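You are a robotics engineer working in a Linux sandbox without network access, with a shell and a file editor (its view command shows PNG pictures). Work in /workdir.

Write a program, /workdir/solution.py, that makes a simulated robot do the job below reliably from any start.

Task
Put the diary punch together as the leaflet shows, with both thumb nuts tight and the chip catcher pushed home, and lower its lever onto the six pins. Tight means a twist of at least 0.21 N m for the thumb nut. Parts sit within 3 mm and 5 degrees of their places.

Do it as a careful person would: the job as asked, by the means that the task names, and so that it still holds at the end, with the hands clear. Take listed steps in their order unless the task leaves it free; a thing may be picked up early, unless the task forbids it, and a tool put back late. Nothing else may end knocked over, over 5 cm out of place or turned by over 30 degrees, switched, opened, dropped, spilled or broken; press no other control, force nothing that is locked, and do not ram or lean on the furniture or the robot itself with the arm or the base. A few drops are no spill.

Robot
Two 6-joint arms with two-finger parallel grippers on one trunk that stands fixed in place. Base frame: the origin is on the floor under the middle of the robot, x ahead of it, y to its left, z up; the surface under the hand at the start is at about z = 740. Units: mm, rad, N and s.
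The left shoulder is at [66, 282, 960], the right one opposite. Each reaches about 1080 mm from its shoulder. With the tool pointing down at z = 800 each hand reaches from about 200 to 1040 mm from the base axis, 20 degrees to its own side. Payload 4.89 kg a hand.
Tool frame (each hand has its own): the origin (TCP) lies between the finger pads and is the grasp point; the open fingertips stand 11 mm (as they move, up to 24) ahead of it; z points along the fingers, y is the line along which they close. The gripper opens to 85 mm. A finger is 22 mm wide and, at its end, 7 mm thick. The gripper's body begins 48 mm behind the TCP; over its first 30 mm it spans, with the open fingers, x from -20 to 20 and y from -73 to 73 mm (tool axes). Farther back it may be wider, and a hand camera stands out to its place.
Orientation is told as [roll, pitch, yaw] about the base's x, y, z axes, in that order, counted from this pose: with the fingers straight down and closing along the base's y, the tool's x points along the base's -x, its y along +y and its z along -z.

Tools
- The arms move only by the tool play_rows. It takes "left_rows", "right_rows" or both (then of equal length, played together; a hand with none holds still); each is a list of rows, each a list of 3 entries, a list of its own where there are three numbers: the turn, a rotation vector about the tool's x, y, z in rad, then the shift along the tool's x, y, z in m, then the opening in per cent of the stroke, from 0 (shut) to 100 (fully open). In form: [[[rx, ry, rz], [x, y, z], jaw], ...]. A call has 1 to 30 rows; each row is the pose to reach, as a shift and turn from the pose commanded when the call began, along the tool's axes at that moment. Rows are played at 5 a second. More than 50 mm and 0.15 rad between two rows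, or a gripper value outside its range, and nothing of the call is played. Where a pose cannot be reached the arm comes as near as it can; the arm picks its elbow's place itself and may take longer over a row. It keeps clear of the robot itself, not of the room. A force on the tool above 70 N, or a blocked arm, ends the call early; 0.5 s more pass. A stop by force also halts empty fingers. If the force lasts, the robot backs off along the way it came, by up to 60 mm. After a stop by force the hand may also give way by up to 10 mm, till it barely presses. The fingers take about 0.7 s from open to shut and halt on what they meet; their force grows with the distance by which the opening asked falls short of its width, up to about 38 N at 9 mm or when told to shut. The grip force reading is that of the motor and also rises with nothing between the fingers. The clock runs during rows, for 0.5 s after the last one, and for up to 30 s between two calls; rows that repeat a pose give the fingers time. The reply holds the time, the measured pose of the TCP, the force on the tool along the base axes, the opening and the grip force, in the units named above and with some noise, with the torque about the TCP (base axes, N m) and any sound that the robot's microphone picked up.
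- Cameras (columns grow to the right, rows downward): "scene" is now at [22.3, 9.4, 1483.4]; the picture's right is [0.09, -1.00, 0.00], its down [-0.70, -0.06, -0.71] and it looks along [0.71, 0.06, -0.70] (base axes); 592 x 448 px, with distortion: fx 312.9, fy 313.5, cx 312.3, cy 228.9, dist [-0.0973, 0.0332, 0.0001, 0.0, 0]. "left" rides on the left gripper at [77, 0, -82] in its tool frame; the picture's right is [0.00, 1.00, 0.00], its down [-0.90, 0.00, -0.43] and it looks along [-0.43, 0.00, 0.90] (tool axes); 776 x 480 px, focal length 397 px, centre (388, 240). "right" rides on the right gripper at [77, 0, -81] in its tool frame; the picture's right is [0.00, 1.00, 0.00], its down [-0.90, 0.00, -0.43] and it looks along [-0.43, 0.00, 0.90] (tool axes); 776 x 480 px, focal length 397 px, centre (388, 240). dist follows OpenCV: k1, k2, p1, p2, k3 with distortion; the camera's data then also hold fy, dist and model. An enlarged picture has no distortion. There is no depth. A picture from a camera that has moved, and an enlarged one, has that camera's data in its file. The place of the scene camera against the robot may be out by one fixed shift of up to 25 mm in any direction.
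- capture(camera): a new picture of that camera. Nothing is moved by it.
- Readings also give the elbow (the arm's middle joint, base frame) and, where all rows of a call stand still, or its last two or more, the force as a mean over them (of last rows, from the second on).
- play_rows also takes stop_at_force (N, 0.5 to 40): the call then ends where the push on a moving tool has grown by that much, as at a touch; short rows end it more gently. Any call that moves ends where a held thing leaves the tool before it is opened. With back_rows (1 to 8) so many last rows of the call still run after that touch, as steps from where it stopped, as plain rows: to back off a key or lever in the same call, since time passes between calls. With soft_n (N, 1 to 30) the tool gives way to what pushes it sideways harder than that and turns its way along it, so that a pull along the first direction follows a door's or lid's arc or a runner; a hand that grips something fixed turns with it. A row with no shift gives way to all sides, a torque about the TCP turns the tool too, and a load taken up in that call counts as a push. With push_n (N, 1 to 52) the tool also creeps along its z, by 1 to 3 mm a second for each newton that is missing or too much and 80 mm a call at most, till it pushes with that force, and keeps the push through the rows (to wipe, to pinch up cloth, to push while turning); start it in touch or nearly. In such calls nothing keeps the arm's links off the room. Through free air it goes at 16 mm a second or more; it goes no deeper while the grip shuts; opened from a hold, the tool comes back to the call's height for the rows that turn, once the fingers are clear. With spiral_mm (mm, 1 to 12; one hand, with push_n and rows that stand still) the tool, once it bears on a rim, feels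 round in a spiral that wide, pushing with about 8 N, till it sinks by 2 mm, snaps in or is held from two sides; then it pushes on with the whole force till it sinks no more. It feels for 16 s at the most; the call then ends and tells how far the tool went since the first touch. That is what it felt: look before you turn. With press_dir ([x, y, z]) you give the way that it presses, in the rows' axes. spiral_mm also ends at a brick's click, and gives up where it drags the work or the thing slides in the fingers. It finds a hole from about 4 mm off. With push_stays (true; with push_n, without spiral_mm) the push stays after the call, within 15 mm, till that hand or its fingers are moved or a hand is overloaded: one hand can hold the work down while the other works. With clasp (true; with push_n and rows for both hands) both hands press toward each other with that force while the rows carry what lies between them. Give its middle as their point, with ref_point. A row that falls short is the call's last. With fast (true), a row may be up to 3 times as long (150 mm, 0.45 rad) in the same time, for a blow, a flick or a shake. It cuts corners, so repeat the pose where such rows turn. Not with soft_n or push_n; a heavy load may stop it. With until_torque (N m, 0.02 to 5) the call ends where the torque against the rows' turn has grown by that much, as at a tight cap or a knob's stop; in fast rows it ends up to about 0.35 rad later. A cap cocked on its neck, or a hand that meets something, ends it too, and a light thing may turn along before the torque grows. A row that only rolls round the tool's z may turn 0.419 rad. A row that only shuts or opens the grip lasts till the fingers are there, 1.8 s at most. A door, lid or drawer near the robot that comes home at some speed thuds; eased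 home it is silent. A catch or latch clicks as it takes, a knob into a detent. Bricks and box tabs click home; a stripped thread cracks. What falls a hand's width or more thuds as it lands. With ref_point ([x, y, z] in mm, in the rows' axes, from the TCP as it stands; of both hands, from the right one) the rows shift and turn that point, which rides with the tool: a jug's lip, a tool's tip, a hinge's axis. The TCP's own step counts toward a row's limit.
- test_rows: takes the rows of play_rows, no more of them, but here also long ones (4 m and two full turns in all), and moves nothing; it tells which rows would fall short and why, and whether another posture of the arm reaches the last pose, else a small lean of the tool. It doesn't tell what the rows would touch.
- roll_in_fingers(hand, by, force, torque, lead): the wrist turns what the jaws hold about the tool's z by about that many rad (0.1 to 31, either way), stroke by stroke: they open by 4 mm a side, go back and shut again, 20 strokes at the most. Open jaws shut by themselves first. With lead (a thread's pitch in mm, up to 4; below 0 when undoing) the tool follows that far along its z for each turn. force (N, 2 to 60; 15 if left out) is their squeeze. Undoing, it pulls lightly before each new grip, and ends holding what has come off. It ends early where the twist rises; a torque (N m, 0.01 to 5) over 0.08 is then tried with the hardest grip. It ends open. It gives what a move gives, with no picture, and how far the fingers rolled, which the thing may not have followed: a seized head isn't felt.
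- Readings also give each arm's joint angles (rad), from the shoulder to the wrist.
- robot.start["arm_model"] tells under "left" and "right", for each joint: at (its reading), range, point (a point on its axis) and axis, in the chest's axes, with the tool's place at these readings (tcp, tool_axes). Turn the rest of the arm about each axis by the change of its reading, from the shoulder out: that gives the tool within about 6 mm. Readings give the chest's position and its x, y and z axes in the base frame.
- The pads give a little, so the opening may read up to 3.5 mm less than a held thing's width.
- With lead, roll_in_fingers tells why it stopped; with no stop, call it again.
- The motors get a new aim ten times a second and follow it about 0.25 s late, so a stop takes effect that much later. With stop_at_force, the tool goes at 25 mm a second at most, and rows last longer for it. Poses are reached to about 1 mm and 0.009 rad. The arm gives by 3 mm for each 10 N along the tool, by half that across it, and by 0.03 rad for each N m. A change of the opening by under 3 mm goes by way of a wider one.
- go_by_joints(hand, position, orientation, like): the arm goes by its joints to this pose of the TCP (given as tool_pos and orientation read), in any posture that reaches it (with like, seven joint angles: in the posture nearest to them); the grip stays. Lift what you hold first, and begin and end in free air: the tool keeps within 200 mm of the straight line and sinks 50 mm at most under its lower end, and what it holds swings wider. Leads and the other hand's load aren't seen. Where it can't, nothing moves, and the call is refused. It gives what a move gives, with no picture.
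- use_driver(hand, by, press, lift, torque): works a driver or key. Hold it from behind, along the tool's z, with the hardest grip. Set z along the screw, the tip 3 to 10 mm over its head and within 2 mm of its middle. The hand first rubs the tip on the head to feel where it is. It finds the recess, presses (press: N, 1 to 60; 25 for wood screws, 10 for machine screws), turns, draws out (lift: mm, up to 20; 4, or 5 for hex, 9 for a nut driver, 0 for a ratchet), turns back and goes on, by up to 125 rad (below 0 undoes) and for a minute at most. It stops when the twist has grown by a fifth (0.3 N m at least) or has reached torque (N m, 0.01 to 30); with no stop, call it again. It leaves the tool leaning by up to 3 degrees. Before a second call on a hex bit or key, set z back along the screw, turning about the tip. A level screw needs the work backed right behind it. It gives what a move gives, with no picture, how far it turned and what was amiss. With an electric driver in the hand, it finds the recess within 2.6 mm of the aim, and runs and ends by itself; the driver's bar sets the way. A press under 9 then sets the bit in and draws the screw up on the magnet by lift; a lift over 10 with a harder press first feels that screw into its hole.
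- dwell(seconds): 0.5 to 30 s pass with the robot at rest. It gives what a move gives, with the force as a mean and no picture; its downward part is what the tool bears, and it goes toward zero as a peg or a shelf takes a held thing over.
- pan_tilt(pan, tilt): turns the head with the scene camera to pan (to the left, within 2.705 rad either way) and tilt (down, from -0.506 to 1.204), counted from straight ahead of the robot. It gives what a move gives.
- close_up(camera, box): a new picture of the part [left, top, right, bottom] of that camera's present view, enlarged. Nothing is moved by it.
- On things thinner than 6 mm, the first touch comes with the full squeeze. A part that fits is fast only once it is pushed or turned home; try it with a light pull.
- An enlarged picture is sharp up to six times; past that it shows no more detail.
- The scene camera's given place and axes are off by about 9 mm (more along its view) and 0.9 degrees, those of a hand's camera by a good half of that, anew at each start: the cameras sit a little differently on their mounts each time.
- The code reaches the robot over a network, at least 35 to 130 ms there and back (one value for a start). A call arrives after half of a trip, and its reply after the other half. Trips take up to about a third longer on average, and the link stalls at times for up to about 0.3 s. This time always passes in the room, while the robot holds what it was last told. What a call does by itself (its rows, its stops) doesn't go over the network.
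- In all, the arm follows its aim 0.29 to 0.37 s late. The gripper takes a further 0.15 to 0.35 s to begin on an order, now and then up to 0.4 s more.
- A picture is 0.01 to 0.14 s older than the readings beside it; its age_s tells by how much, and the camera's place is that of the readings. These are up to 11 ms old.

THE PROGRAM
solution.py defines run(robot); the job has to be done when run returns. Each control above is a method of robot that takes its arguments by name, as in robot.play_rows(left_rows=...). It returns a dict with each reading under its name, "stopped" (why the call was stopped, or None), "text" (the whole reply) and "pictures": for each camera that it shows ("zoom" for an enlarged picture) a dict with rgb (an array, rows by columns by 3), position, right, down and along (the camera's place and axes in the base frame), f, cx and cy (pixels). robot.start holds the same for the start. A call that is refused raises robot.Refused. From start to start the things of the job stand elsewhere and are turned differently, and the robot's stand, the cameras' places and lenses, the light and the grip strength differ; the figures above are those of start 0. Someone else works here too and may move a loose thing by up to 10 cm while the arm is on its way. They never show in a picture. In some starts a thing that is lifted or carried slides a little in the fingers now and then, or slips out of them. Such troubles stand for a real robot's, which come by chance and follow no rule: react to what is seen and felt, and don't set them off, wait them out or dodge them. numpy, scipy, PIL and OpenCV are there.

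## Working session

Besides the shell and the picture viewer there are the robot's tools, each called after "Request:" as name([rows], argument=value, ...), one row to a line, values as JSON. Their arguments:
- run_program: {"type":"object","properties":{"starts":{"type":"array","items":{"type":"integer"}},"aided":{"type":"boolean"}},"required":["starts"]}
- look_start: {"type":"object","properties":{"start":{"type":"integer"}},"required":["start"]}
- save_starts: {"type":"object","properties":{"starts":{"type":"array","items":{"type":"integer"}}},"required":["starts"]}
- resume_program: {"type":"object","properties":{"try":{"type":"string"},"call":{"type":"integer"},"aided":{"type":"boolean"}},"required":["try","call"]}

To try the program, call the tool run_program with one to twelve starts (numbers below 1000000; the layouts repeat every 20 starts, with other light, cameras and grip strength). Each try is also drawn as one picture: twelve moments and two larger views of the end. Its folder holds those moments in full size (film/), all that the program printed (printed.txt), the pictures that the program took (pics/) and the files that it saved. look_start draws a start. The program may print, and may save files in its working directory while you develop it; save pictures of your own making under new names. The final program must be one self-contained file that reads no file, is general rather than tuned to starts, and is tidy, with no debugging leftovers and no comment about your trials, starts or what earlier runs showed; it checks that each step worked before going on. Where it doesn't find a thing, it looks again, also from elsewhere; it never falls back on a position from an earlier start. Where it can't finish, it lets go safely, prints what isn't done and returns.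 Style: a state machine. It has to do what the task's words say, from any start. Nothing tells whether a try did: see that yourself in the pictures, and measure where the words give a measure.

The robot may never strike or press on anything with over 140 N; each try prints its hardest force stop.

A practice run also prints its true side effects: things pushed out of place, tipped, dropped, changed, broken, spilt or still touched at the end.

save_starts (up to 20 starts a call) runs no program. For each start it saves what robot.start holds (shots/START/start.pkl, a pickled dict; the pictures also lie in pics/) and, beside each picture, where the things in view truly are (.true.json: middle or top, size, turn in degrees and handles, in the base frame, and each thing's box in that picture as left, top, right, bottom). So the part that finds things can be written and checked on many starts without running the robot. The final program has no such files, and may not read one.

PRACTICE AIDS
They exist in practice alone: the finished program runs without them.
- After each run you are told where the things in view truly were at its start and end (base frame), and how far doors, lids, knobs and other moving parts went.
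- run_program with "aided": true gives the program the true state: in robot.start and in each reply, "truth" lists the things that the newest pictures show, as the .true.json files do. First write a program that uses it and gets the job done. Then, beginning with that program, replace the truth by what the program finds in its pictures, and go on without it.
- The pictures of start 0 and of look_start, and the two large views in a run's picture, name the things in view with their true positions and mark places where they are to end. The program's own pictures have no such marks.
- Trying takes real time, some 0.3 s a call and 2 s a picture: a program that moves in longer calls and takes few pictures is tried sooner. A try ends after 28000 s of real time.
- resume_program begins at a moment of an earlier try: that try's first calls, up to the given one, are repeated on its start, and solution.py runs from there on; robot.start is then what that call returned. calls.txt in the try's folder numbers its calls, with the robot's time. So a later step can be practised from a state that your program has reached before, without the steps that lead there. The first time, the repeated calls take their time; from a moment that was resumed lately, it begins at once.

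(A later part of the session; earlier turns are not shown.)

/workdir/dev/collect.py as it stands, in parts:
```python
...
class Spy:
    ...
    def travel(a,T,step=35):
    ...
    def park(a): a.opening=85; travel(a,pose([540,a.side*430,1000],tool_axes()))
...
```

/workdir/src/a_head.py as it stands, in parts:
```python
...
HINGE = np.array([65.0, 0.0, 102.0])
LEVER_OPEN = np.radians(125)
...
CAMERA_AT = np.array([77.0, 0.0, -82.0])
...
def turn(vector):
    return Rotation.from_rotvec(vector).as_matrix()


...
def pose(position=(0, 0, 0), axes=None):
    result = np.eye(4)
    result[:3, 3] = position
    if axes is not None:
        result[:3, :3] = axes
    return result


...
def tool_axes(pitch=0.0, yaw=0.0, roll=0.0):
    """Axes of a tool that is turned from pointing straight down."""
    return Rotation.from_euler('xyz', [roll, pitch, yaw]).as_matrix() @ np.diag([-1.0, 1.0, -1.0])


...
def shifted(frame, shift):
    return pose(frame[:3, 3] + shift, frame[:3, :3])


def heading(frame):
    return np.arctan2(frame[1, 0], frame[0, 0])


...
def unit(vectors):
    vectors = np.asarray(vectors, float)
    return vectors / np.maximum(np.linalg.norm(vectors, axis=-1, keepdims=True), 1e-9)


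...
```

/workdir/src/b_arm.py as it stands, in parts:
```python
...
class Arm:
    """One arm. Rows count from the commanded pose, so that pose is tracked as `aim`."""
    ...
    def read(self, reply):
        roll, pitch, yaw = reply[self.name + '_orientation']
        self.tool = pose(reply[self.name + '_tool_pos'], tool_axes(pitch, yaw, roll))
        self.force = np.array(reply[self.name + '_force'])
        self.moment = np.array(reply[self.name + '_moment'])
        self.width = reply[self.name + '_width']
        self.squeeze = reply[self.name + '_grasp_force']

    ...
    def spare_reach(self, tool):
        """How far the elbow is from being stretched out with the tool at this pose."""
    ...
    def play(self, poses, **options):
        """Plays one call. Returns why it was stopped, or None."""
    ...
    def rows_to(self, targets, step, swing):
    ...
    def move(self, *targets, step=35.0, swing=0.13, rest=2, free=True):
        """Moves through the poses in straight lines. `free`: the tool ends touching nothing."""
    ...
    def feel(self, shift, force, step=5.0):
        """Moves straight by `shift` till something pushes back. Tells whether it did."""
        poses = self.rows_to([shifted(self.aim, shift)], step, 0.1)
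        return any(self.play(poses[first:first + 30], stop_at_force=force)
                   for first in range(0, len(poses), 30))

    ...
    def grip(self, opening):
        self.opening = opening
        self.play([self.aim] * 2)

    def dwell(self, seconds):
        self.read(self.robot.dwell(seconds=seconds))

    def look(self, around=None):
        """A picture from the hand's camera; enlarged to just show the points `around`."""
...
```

```bash
cd /workdir; cat src/c_view.py dev/collect.py; cat dev/pr.sh
```

```text
# --------------------------------------------------------------------------
# Pictures
# --------------------------------------------------------------------------

def given_pose(picture):
    axes = np.array([picture['right'], picture['down'], picture['along']]).T
    return pose(picture['position'], Rotation.from_matrix(axes).as_matrix())


def box_corners(xs, ys, zs):
    return np.array([(x, y, z) for x in xs for y in ys for z in zs], float)


def gripper_solids(width):
    """Convex pieces of the gripper at this opening, in the tool's frame."""
    half = width / 2
    tip = np.sqrt(57.0 ** 2 - (half - 5) ** 2) - 32.5
    solids = []
    for side in (1, -1):
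        root = box_corners((-12, 12), (side * half, side * (half + 14)), (tip - 38,))
        end = box_corners((-11, 11), (side * half, side * (half + 8)), (tip,))
        joint = box_corners((-20, 20), (side * (half + 2), side * (half + 32)), (tip - 52, tip - 38))
        body = box_corners((-20, 20), (side * 6, side * 73), (-60,))
        solids += [np.vstack([root, end]), np.vstack([joint, body])]
    return solids


class View:
    """A picture with its camera. `mount` corrects a hand camera's given pose."""

    def __init__(self, picture, arm=None):
        self.rgb = picture['rgb'].astype(np.float32)
        self.given = given_pose(picture)
        self.focal = np.array([picture['f'], picture.get('fy', picture['f'])])
        self.centre = np.array([picture['cx'], picture['cy']]) - 0.5
        self.radial = tuple(picture.get('dist', (0, 0)))[:2]
        self.correct(arm.mount if arm else np.zeros(6))
        self.clear = np.ones(self.rgb.shape[:2], np.uint8)
        if arm:
            self.tool = arm.tool
            for solid in gripper_solids(arm.width):
                self.cover(self.clear, place(arm.tool, solid), 0)

    def correct(self, mount):
        self.camera = self.given @ pose(mount[:3], turn(mount[3:]))
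        self.eye = self.camera[:3, 3]

    def pixels(self, points):
        seen = (np.asarray(points, float) - self.eye) @ self.camera[:3, :3]
        flat = seen[..., :2] / np.maximum(seen[..., 2:], 1.0)
        if any(self.radial):
            square = np.minimum((flat ** 2).sum(-1, keepdims=True), 4.0)
            flat = flat * (1 + self.radial[0] * square + self.radial[1] * square ** 2)
        return flat * self.focal + self.centre

    def scale(self, point):
        """Pixels to the mm at this point."""
        return self.focal[0] / max((point - self.eye) @ self.camera[:3, 2], 1.0)

    def at_height(self, point, z):
        """The point at height z that lies on the same line of sight."""
        ray = np.asarray(point) - self.eye
        return self.eye + ray * (z - self.eye[2]) / ray[2]

    def cover(self, mask, points, value):
        corners = np.clip(self.pixels(points), -2e4, 2e4)
        cv2.fillConvexPoly(mask, cv2.convexHull(np.round(corners).astype(np.int32)), value)

    @staticmethod
    def sample(image, pixels, method=cv2.INTER_LINEAR):
        pixels = np.clip(pixels, -1e4, 1e4).astype(np.float32)
        return cv2.remap(image, pixels[..., 0], pixels[..., 1], method)

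    def shows(self, pixels):
        return self.sample(self.clear, pixels, cv2.INTER_NEAREST) > 0

    def colours(self, points):
        return self.sample(self.rgb, self.pixels(points)[None])[0]


# ---- aided data collection
import pickle
np.set_printoptions(suppress=True,precision=1)
META=[]
class Spy:
    def __init__(s,r): s.r=r; s.start=r.start; s.Refused=r.Refused; s.tag=''; s.truth={}; s.last=r.start
    def __getattr__(s,n):
        f=getattr(s.r,n)
        def g(**k):
            r=f(**k)
            if 't' in r: s.last=r
            if r.get('stopped') and 'changed by' not in r['stopped']: print('   stop:',r['t'],r['stopped'][:110])
            ex=[l for l in r['text'].split('\n') if 'sound' in l or 'heard' in l or 'thud' in l or 'click' in l or 'crack' in l]
            if ex: print('   sound:',ex)
            if n in('capture','close_up'):
                p=list(r['pictures'].values())[0]
                s.seen=r.get('truth',[])
                META.append(dict(tag=s.tag,cam=k['camera'],pic={a:b for a,b in p.items() if a!='rgb'},truth=s.seen,read={a:b for a,b in s.last.items() if a not in('pictures','text','truth','arm_model')}))
            return r
        return g
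def run(robot):
    robot=Spy(robot)
    try: main(robot)
    finally: pickle.dump(META,open('meta.pkl','wb'))
def main(robot):
    L,R=Arm(robot,'left'),Arm(robot,'right')
    P=upright([815,50,740],0)
    def travel(a,T,step=35):
        z=910; way=[]
        s=a.aim; s=shifted(s,Z*max(0,z-s[2,3])); e=shifted(T,Z*max(0,z-T[2,3]))
        way=[s]
        if gap(s,e)[0]>90:
            if s[0,3]>825: way.append(shifted(s,X*(815-s[0,3])))
            if gap(s,e)[1]>2.4: way.append(pose(blend(way[-1],e,.5)[:3,3]*[0,1,1]+[750,0,0],tool_axes()))
            if e[0,3]>825: way.append(shifted(e,X*(815-e[0,3])))
        a.move(*way,e,T,step=step)
    def viewpose(pt,dist,pitch,yaw):
        A=tool_axes(pitch,yaw); return pose(np.array(pt)-A@(CAMERA_AT+dist*unit([-0.36,0,0.93])),A)
    def look(a,tag,around=None):
        robot.tag=tag; a.look(around); return robot.seen
    def park(a): a.opening=85; travel(a,pose([540,a.side*430,1000],tool_axes()))
    def find(a,name,tag,near=None,skip=()):
        c=[t for t in look(a,tag) if t['name']==name and not(abs(t['centre'][0]-815)<5 and abs(t['centre'][1]-50)<85 and t['centre'][2]>800)]
        if not c: raise Setback('not seen '+name)
        if near is not None: c.sort(key=lambda t:np.linalg.norm(np.array(t['centre'][:2])-near[:2]))
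        t=c[0]; T=upright([*t['centre'][:2],t['foot_top_z'][0]],np.radians(t['yaw']+90))
        if t['tilt']>8: print('TILTED',t); raise RuntimeError
        if 'catch' in name: T=T@pose([11,0,0])
        if name in('thumb nut','punch pin'): T=pose(T[:3,3])
        return T
    def rel(a,name,tag,around=None):
        c=sorted([t for t in look(a,tag,around) if t['name']==name],key=lambda t:np.linalg.norm(np.array(t['centre'])-a.tool[:3,3]))
        if not c: print('   not listed',name); return None
        t=c[0]; q=place(inverse(a.tool),t['centre']); print('  ',tag,robot.last['t'],'in hand',q,'tilt',t['tilt'],'w',a.width); return q
    park(R)
    for a in (L,R):
        a.opening=85
        for dist,pitch,yaw in ((330,0.1,0),(270,0.15,-1.5),(270,-0.65,-0.2),(280,-0.1,0.7)):
            travel(a,viewpose([800,50,760],dist,pitch,yaw*a.side)); look(a,'calib')
        travel(a,viewpose([780,50+a.side*230,750],380,0.2,0)); look(a,'survey')
        park(a)
    def pick(a,name,G,opening,zone,near=None,above=90,mid=[0,0,10]):
        a.opening=85
        travel(a,viewpose(zone,380,0.2,0)) if near is None or name!='punch pin' else None
        T=find(a,name,'survey '+name,near) if name!='punch pin' else pose(near)
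        for k in range(3):
            travel(a,shifted(T@G,Z*above)) if name=='punch pin' else travel(a,viewpose(T[:3,3],230,0.25 if name!='chip catcher' else 0,heading(T@G@pose(axes=tool_axes()))))
            T2=find(a,name,'near '+name,T[:3,3]); d=gap(T,T2)[0]; T=T2
            if d<4: break
            print('MOVED',name,d)
        a.opening=opening; a.move(shifted(T@G,Z*45)); 
        if a.feel(-45*Z,6): raise Setback('bump')
        a.grip(0)
        if a.width<5: raise Setback('empty')
        H=inverse(a.tool)@T; H[1,3]=0
        zoom=None if name in('chip catcher','die plate','pin guide') else place(T,box_corners((-18,18),(-18,18),(-8,52 if 'pin' in name else 25)))
        q0=rel(a,name,'gripped '+name,zoom)
        zt=None if zoom is None else place(inverse(a.tool),zoom)
        a.move(shifted(a.aim,Z*40),step=15)
        if a.width<5: raise Setback('lost on lift')
        def check(tag):
            q=rel(a,name,tag+' '+name,None if zt is None else place(a.tool,zt))
            if a.width<5: raise Setback('lost')
            d=np.zeros(3) if q is None or q0 is None else q-q0
            if np.linalg.norm(d)>1.6: print('SLID',name,d); return shifted(H,d)
            return H
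        return H,check
    def attempt(a,f):
        for k in range(4):
            try: return f()
            except Setback as e:
                print('SETBACK',robot.last['t'],e,a.tool[:3,3]); a.opening=40; a.move(shifted(a.aim,Z*40),free=False)
                print([(t['name'],t['centre'],t.get('tilt')) for t in look(a,'setback')])
        raise RuntimeError
    def catcher():
        A=tool_axes(-0.3); G=pose(np.array([-47,0,6])-24*A[:,2],A)
        H,check=pick(L,'chip catcher',G,36,[720,280,750])
        at=lambda x,z:P@pose([x,0,z])@inverse(H)
        travel(L,at(-93,40),25); H=check('carried')
        L.move(at(-93,12),step=15); L.feel(-10*Z,3,3); L.move(shifted(L.aim,1.5*Z)); L.feel(100*X,15)
        print('catcher',place(inverse(P),(L.tool@H)[:3,3])); L.grip(34); L.move(shifted(L.aim,[-20,0,60])); L.opening=85
        travel(L,viewpose([780,50,760],220,0,0)); look(L,'placed chip catcher')
    attempt(L,catcher)
    for name,up,seat in (('die plate',25,36),('pin guide',29,45)):
        def bar():
            G=pose([0,0,up],tool_axes(0,-np.pi/2))
            H,check=pick(L,name,G,42,[820,280,750])
            at=lambda z:P@pose([0,0,z])@inverse(H)
            travel(L,at(95),25); H=check('carried')
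            L.move(at(77),step=8); L.settle(at(77)); L.feel(-(77-seat+3)*Z,6,4)
            z=place(inverse(P),(L.tool@H)[:3,3]); print(name,z)
            if z[2]>seat+3: L.search_hole(10,4); print(' spiral',place(inverse(P),(L.tool@H)[:3,3]))
            L.grip(38); L.move(shifted(L.aim,Z*60)); L.opening=85
            travel(L,viewpose([815,50,790],220,0.1,0)); look(L,'placed '+name)
        attempt(L,bar)
    for a,o in ((L,R),(R,L)):
        park(o)
        def nut():
            G=pose([0,0,29],tool_axes()); stud=place(P,[0,a.side*78,0])
            H,check=pick(a,'thumb nut',G,38,[680,-110,750] if a is L else [720,-170,750],near=np.array([60,420.,0]))
            mid=-a.side*0.4
            at=lambda z:P@upright([0,a.side*78,z],mid)@inverse(H)
            travel(a,at(95),25); H=check('carried')
            a.move(at(77),step=8); a.settle(at(77)); a.feel(-12*Z,4,3)
            print('nut',place(inverse(P),(a.tool@H)[:3,3]))
            a.grip(36)
            tool=lambda yaw,z:pose(stud+Z*z,tool_axes(0,yaw))
            z=101; total=0
            for k in range(18):
                a.move(tool(mid+1.5,z),swing=0.4,rest=3)
                if k%5==0: look(a,'on stud',place(P,box_corners((-18,18),(a.side*78-18,a.side*78+18),(60,95))))
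                a.grip(24.5); sq=a.squeeze
                st=a.play(a.rows_to([tool(mid-1.5,z-0.9)],10,0.4)+[tool(mid-1.5,z-0.9)],until_torque=0.12)
                print('  stroke',k,robot.last['t'],a.tool[:3,3]-stud,round(heading(a.tool@pose(axes=tool_axes())),2),sq,a.force,a.moment[2],bool(st))
                a.grip(36); z=max(z-0.55,94)
                if st: break
            for k in range(4):
                a.move(tool(mid+0.6,z),swing=0.4,rest=3); a.grip(0)
                st=a.play(a.rows_to([tool(mid-0.1,z)],10,0.025),until_torque=0.3)
                m=a.moment[2]; a.dwell(0.5)
                print('  tighten',round(heading(a.tool@pose(axes=tool_axes()))-mid,3),m,a.moment[2],bool(st),a.force)
                a.grip(36)
                if st: break
            a.move(tool(mid,z),swing=0.4)
            print([(t['centre'],t['yaw']) for t in look(a,'tight',place(P,box_corners((-18,18),(a.side*78-18,a.side*78+18),(60,95)))) if 'nut' in t['name']])
            a.move(shifted(a.aim,Z*60))
        attempt(a,nut)
    a=R; a.opening=85
    travel(a,viewpose([835,-170,780],260,0.1,0)); look(a,'survey pins')
    A=turn(X*0.35)@tool_axes(0,np.pi/2); G=pose(np.array([0,0,41])-17*A[:,2],A)
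    for c,y in zip([(810,-130),(810,-170),(810,-210),(860,-130),(860,-170),(860,-210)],PIN_HOLES_Y[::-1]):
        def pin():
            H,check=pick(a,'punch pin',G,28,None,near=np.array([*c,745.]),above=50)
            at=lambda x,z:P@pose([x,y,z])@inverse(H)
            travel(a,at(-32,85),25); H=check('carried')
            a.move(at(0,80),at(0,68),step=10); a.settle(at(0,68),H[:3,3]); a.feel(-22*Z,3,2)
            z=place(inverse(P),(a.tool@H)[:3,3]); print('pin',z-[0,y,0])
            if z[2]>58: a.search_hole(5,4); print(' spiral',place(inverse(P),(a.tool@H)[:3,3])-[0,y,0])
            a.grip(20); a.move(shifted(a.aim,Z*40)); look(a,'placed pin')
        attempt(a,pin)
    park(a); L.opening=85
    travel(L,viewpose([815,50,810],230,-0.4,0)); look(L,'all pins')
    travel(L,viewpose([930,50,920],330,-0.8,0)); look(L,'lever')
sed 's/stopped in row \([0-9]*\).*changed.*/STOP \1/' runs/$1*/printed.txt | cut -c1-${2:-260}
```

View /workdir/start0/pics/000_scene.png

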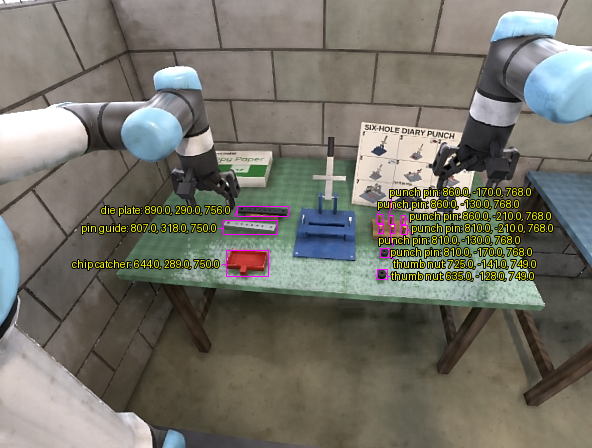

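```bash
cd /workdir; cat > dev/reach.py <<'E'
import pickle,sys,numpy as np
src=''.join(open('src/'+f).read() for f in ('a_head.py','b_arm.py','c_view.py'))
exec(src)
class Rb: pass
def arms(s):
    r=Rb(); r.start=pickle.load(open(f'shots/{s}/start.pkl','rb')); return Arm(r,'left'),Arm(r,'right')
def viewpose(pt,dist,pitch,yaw):
    A=tool_axes(pitch,yaw); return pose(np.array(pt)-A@(CAMERA_AT+dist*unit([-0.36,0,0.93])),A)
if __name__=='__main__':
    for s in range(20):
        L,R=arms(s)
        print(s,L.shoulder.round(),R.shoulder.round(),round(R.span),[round(R.spare_reach(pose([815,y,840],tool_axes()))) for y in (-28,92,128)],round(R.spare_reach(viewpose([800,50,760],330,0.1,0))))
    L,R=arms(0)
    for a in (L,R):
      for dist,pitch,yaw in ((330,0.1,0),(300,-0.1,0),(270,0.15,-1.5),(270,0,-1.5),(270,0,1.5),(270,-0.65,-0.2),(280,-0.1,0.7)):
        T=viewpose([800,50,760],dist,pitch,yaw*a.side); print(a.name,dist,pitch,yaw,T[:3,3].round(),round(a.spare_reach(T)))
    for p in (0.1,0,-0.2): print(R.spare_reach(viewpose([835,-170,780],260,p,0)))
E
python3 dev/reach.py
```

```text
0 [ 60. 420. 960.] [  60. -420.  960.] 817 [67, 5, -16] -3
1 [ 60. 420. 960.] [  60. -420.  960.] 817 [67, 5, -15] -3
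2 [ 60. 420. 960.] [  60. -420.  960.] 817 [67, 5, -15] -3
3 [ 60. 420. 960.] [  60. -420.  960.] 817 [67, 5, -15] -3
4 [ 60. 420. 960.] [  60. -420.  960.] 817 [67, 5, -15] -3
5 [ 60. 420. 960.] [  60. -420.  960.] 817 [67, 5, -15] -3
6 [ 60. 420. 960.] [  60. -420.  960.] 817 [67, 6, -15] -3
7 [ 60. 420. 960.] [  60. -420.  960.] 817 [67, 5, -15] -3
8 [ 60. 420. 960.] [  60. -420.  960.] 817 [67, 5, -15] -3
9 [ 60. 420. 960.] [  60. -420.  960.] 817 [67, 5, -16] -3
10 [ 60. 420. 960.] [  60. -420.  960.] 817 [67, 5, -16] -3
11 [ 60. 420. 960.] [  60. -420.  960.] 817 [67, 5, -15] -3
12 [ 60. 420. 960.] [  60. -420.  960.] 817 [67, 5, -15] -3
13 [ 60. 420. 960.] [  60. -420.  960.] 817 [67, 5, -15] -3
14 [ 60. 420. 960.] [  60. -420.  960.] 817 [67, 5, -15] -3
15 [ 60. 420. 960.] [  60. -420.  960.] 817 [67, 5, -15] -3
16 [ 60. 420. 960.] [  60. -420.  960.] 817 [67, 5, -15] -3
17 [ 60. 420. 960.] [  60. -420.  960.] 817 [67, 5, -15] -3
18 [ 60. 420. 960.] [  60. -420.  960.] 817 [67, 5, -15] -3
19 [ 60. 420. 960.] [  60. -420.  960.] 817 [67, 5, -15] -3
left 330 0.1 0 [781.  50. 989.] 44
left 300 -0.1 0 [749.  50. 954.] 130
left 270 0.15 -1.5 [800.  45. 931.] 47
left 270 0 -1.5 [799.  70. 930.] 80
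left 270 0 1.5 [799.  30. 930.] 62
left 270 -0.65 -0.2 [683.  74. 883.] 334
left 280 -0.1 0.7 [768.  23. 936.] 93
right 330 0.1 0 [781.  50. 989.] -3
right 300 -0.1 0 [749.  50. 954.] 78
right 270 0.15 -1.5 [800.  55. 931.] -5
right 270 0 -1.5 [799.  30. 930.] 33
right 270 0 1.5 [799.  70. 930.] 12
right 270 -0.65 -0.2 [683.  26. 883.] 273
right 280 -0.1 0.7 [768.  77. 936.] 38
54.18341945368104
94.57814916308666
174.93128589395542
```

```bash
cd /workdir; python3 - <<'E'
s=open('dev/collect.py').read()
s=s.replace("""    def viewpose(pt,dist,pitch,yaw):
        A=tool_axes(pitch,yaw); return pose(np.array(pt)-A@(CAMERA_AT+dist*unit([-0.36,0,0.93])),A)
""","""    def viewpose(a,pt,dist,pitch,yaw):
        for k in range(20):
            A=turn(-Y*0.04*k)@tool_axes(pitch,yaw); T=pose(np.array(pt)-A@(CAMERA_AT+dist*unit([-0.36,0,0.93])),A)
            if a.spare_reach(T)>20: return T
""")
s=s.replace("travel(a,viewpose(","travel(a,viewpose(a,").replace("travel(L,viewpose(","travel(L,viewpose(L,")
s=s.replace("((330,0.1,0),(270,0.15,-1.5),","((320,0.1,0),(270,0.15,-1.5),")
open('dev/collect.py','w').write(s)
E
cat src/a_head.py src/b_arm.py src/c_view.py dev/collect.py > solution.py; python3 -m py_compile solution.py
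```

```text
(no output)
```

Request:
run_program(starts=[1], aided=true)

```text
start 1: the program ran to its end; ended at 630 s after 337 calls; force stops 0; side effects: none; picture: runs/014_start1/film.png
truly, at the start (base frame, mm): chip catcher middle [699.0, 257.0, 750.0], turned -73.0 degrees; die plate middle [890.0, 290.0, 756.0], turned -90.0 degrees; pin guide middle [810.0, 327.0, 750.0], turned -85.0 degrees; punch pin middle [810.0, -130.0, 768.0], turned -90.0 degrees; punch pin middle [810.0, -170.0, 768.0], turned -90.0 degrees; punch pin middle [810.0, -210.0, 768.0], turned -90.0 degrees; punch pin middle [860.0, -130.0, 768.0], turned -90.0 degrees; punch pin middle [860.0, -170.0, 768.0], turned -90.0 degrees; punch pin middle [860.0, -210.0, 768.0], turned -90.0 degrees; thumb nut middle [654.0, -43.0, 749.0], turned -72.0 degrees; thumb nut middle [711.0, -109.0, 749.0], turned -125.0 degrees; diary punch lever middle [940.0, 50.0, 927.0], turned to 125.0 degrees (shut 0.0, open 125.0)
truly, at the end (base frame, mm): chip catcher middle [796.0, 50.0, 756.0], turned -90.0 degrees; die plate middle [815.0, 49.0, 780.0], turned -90.0 degrees; pin guide middle [815.0, 50.0, 795.0], turned -90.0 degrees; punch pin middle [815.0, 98.0, 812.0], turned -90.0 degrees; punch pin middle [815.0, 79.0, 812.0], turned -90.0 degrees; punch pin middle [814.0, 60.0, 812.0], turned -90.0 degrees; punch pin middle [815.0, 41.0, 812.0], turned -90.0 degrees; punch pin middle [814.0, 22.0, 812.0], turned -82.0 degrees; punch pin middle [815.0, 3.0, 812.0], turned -90.0 degrees; thumb nut middle [815.0, 128.0, 814.0], turned -108.0 degrees; thumb nut middle [815.0, -28.0, 814.0], turned -116.0 degrees; diary punch lever middle [940.0, 50.0, 927.0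], turned to 125.0 degrees (shut 0.0, open 125.0); leaflet middle [1065.0, -158.0, 873.0], turned -106.0 degrees
truly, parts that move: diary punch lever turns from 0 (shut) to 125 (open) degrees: 125 at the start, 125 to 125 on the way, 125 at the end
 319.4 in hand [-1.3 -0.6 20.4] tilt 0 w 27.5
   carried thumb nut 325.0 in hand [-1.3  0.1 20.2] tilt 0 w 27.5
nut [ -0.2 -78.4  72.6]
  stroke 0 336.1 [-0.4  0.4 99.8] -1.1 4.3 [ 0.7 -0.1 -0.2] 0.01 False
  stroke 1 344.5 [-0.4 -0.1 99.6] -1.1 6.2 [ 3.9 -2.  -0.7] 0.01 False
  stroke 2 353.7 [ 0.1 -0.6 99.1] -1.1 5.6 [ 0.9 -2.   0.7] 0.01 False
  stroke 3 361.9 [ 0.5 -1.1 98.7] -1.11 5.8 [ 1.2 -2.6 -0.3] 0.02 False
  stroke 4 370.5 [ 0.2 -1.  98.4] -1.1 8.1 [-0.6 -5.   0.7] 0.02 False
  stroke 5 379.3 [-0.1  0.1 97.7] -1.1 6.4 [0.  0.3 1.2] 0.02 False
  stroke 6 387.8 [ 0.1 -0.6 97.4] -1.11 5.8 [ 2.1 -2.5  0.4] 0.01 False
  stroke 7 396.3 [ 0.4 -1.  96.9] -1.1 7.8 [-0.1 -2.   3.2] 0.03 False
  stroke 8 404.6 [ 0.2 -0.9 96.1] -1.1 7.7 [-0.3 -2.2  0.1] 0.01 False
  stroke 9 413.0 [-0.2  0.1 95.8] -1.1 6.4 [-0.4 -0.5 -0.7] 0.03 False
  stroke 10 421.6 [ 0.1 -0.6 94.9] -1.1 6.6 [ 0.3 -2.8  0.4] 0.01 False
  stroke 11 430.3 [ 0.2 -0.8 94.5] -1.1 7.9 [ 2.8 -2.   0.3] 0.02 False
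   stop: 439.0 stopped in row 8 (right hand): the torque grew by the amount asked; the commanded pose is now the measured one
  stroke 12 439.0 [-0.6  0.  93.6] -0.83 8.2 [-0.2 -0.1 -0.1] -0.02 True
   stop: 450.0 stopped in row 13 (right hand): the torque grew by the amount asked; the commanded pose is now the measured on
  tighten 0.312 -0.13 -0.11 True [ 0.9 -2.1 -0.5]
[([815.0, 128.0, 814.0], -108.0), ([815.0, -28.0, 814.0], -116.0)]
   gripped punch pin 469.2 in hand [ 6.5 -0.1 34.1] tilt 0 w 11.9
   carried punch pin 475.2 in hand [ 6.8 -0.2 33.5] tilt 0 w 11.9
pin [-0.2  0.4 48.8]
   gripped punch pin 493.6 in hand [ 6.1  0.5 32.8] tilt 1 w 12.0
   carried punch pin 499.7 in hand [ 6.4  0.8 32.9] tilt 1 w 12.0
pin [ 0.1  0.3 49. ]
   gripped punch pin 522.5 in hand [ 6.2  0.2 32.7] tilt 0 w 12.2
   carried punch pin 528.7 in hand [ 7.1  0.2 33.2] tilt 0 w 12.2
pin [-0.4  0.4 49. ]
   gripped punch pin 546.1 in hand [ 5.4 -0.2 32.9] tilt 0 w 12.4
   carried punch pin 551.9 in hand [ 5.7  0.3 33.5] tilt 0 w 12.4
pin [-0.2  0.4 49.4]
   gripped punch pin 570.2 in hand [ 6.4 -0.1 33.4] tilt 0 w 12.0
   carried punch pin 576.2 in hand [ 7.5 -0.4 33.9] tilt 0 w 12.0
pin [ 0.2  0.7 63.3]
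   stop: 591.6 stopped in row 2 (right hand): it sank and bears again, or is held from two sides; the commanded pose is now t
 spiral [-1.2 -1.4 47.4]
   gripped punch pin 604.6 in hand [ 6.   0.1 33.4] tilt 1 w 12.1
   carried punch pin 610.8 in hand [ 6.4  0.6 33.5] tilt 1 w 12.1
pin [ 0.   0.1 48.9]
```

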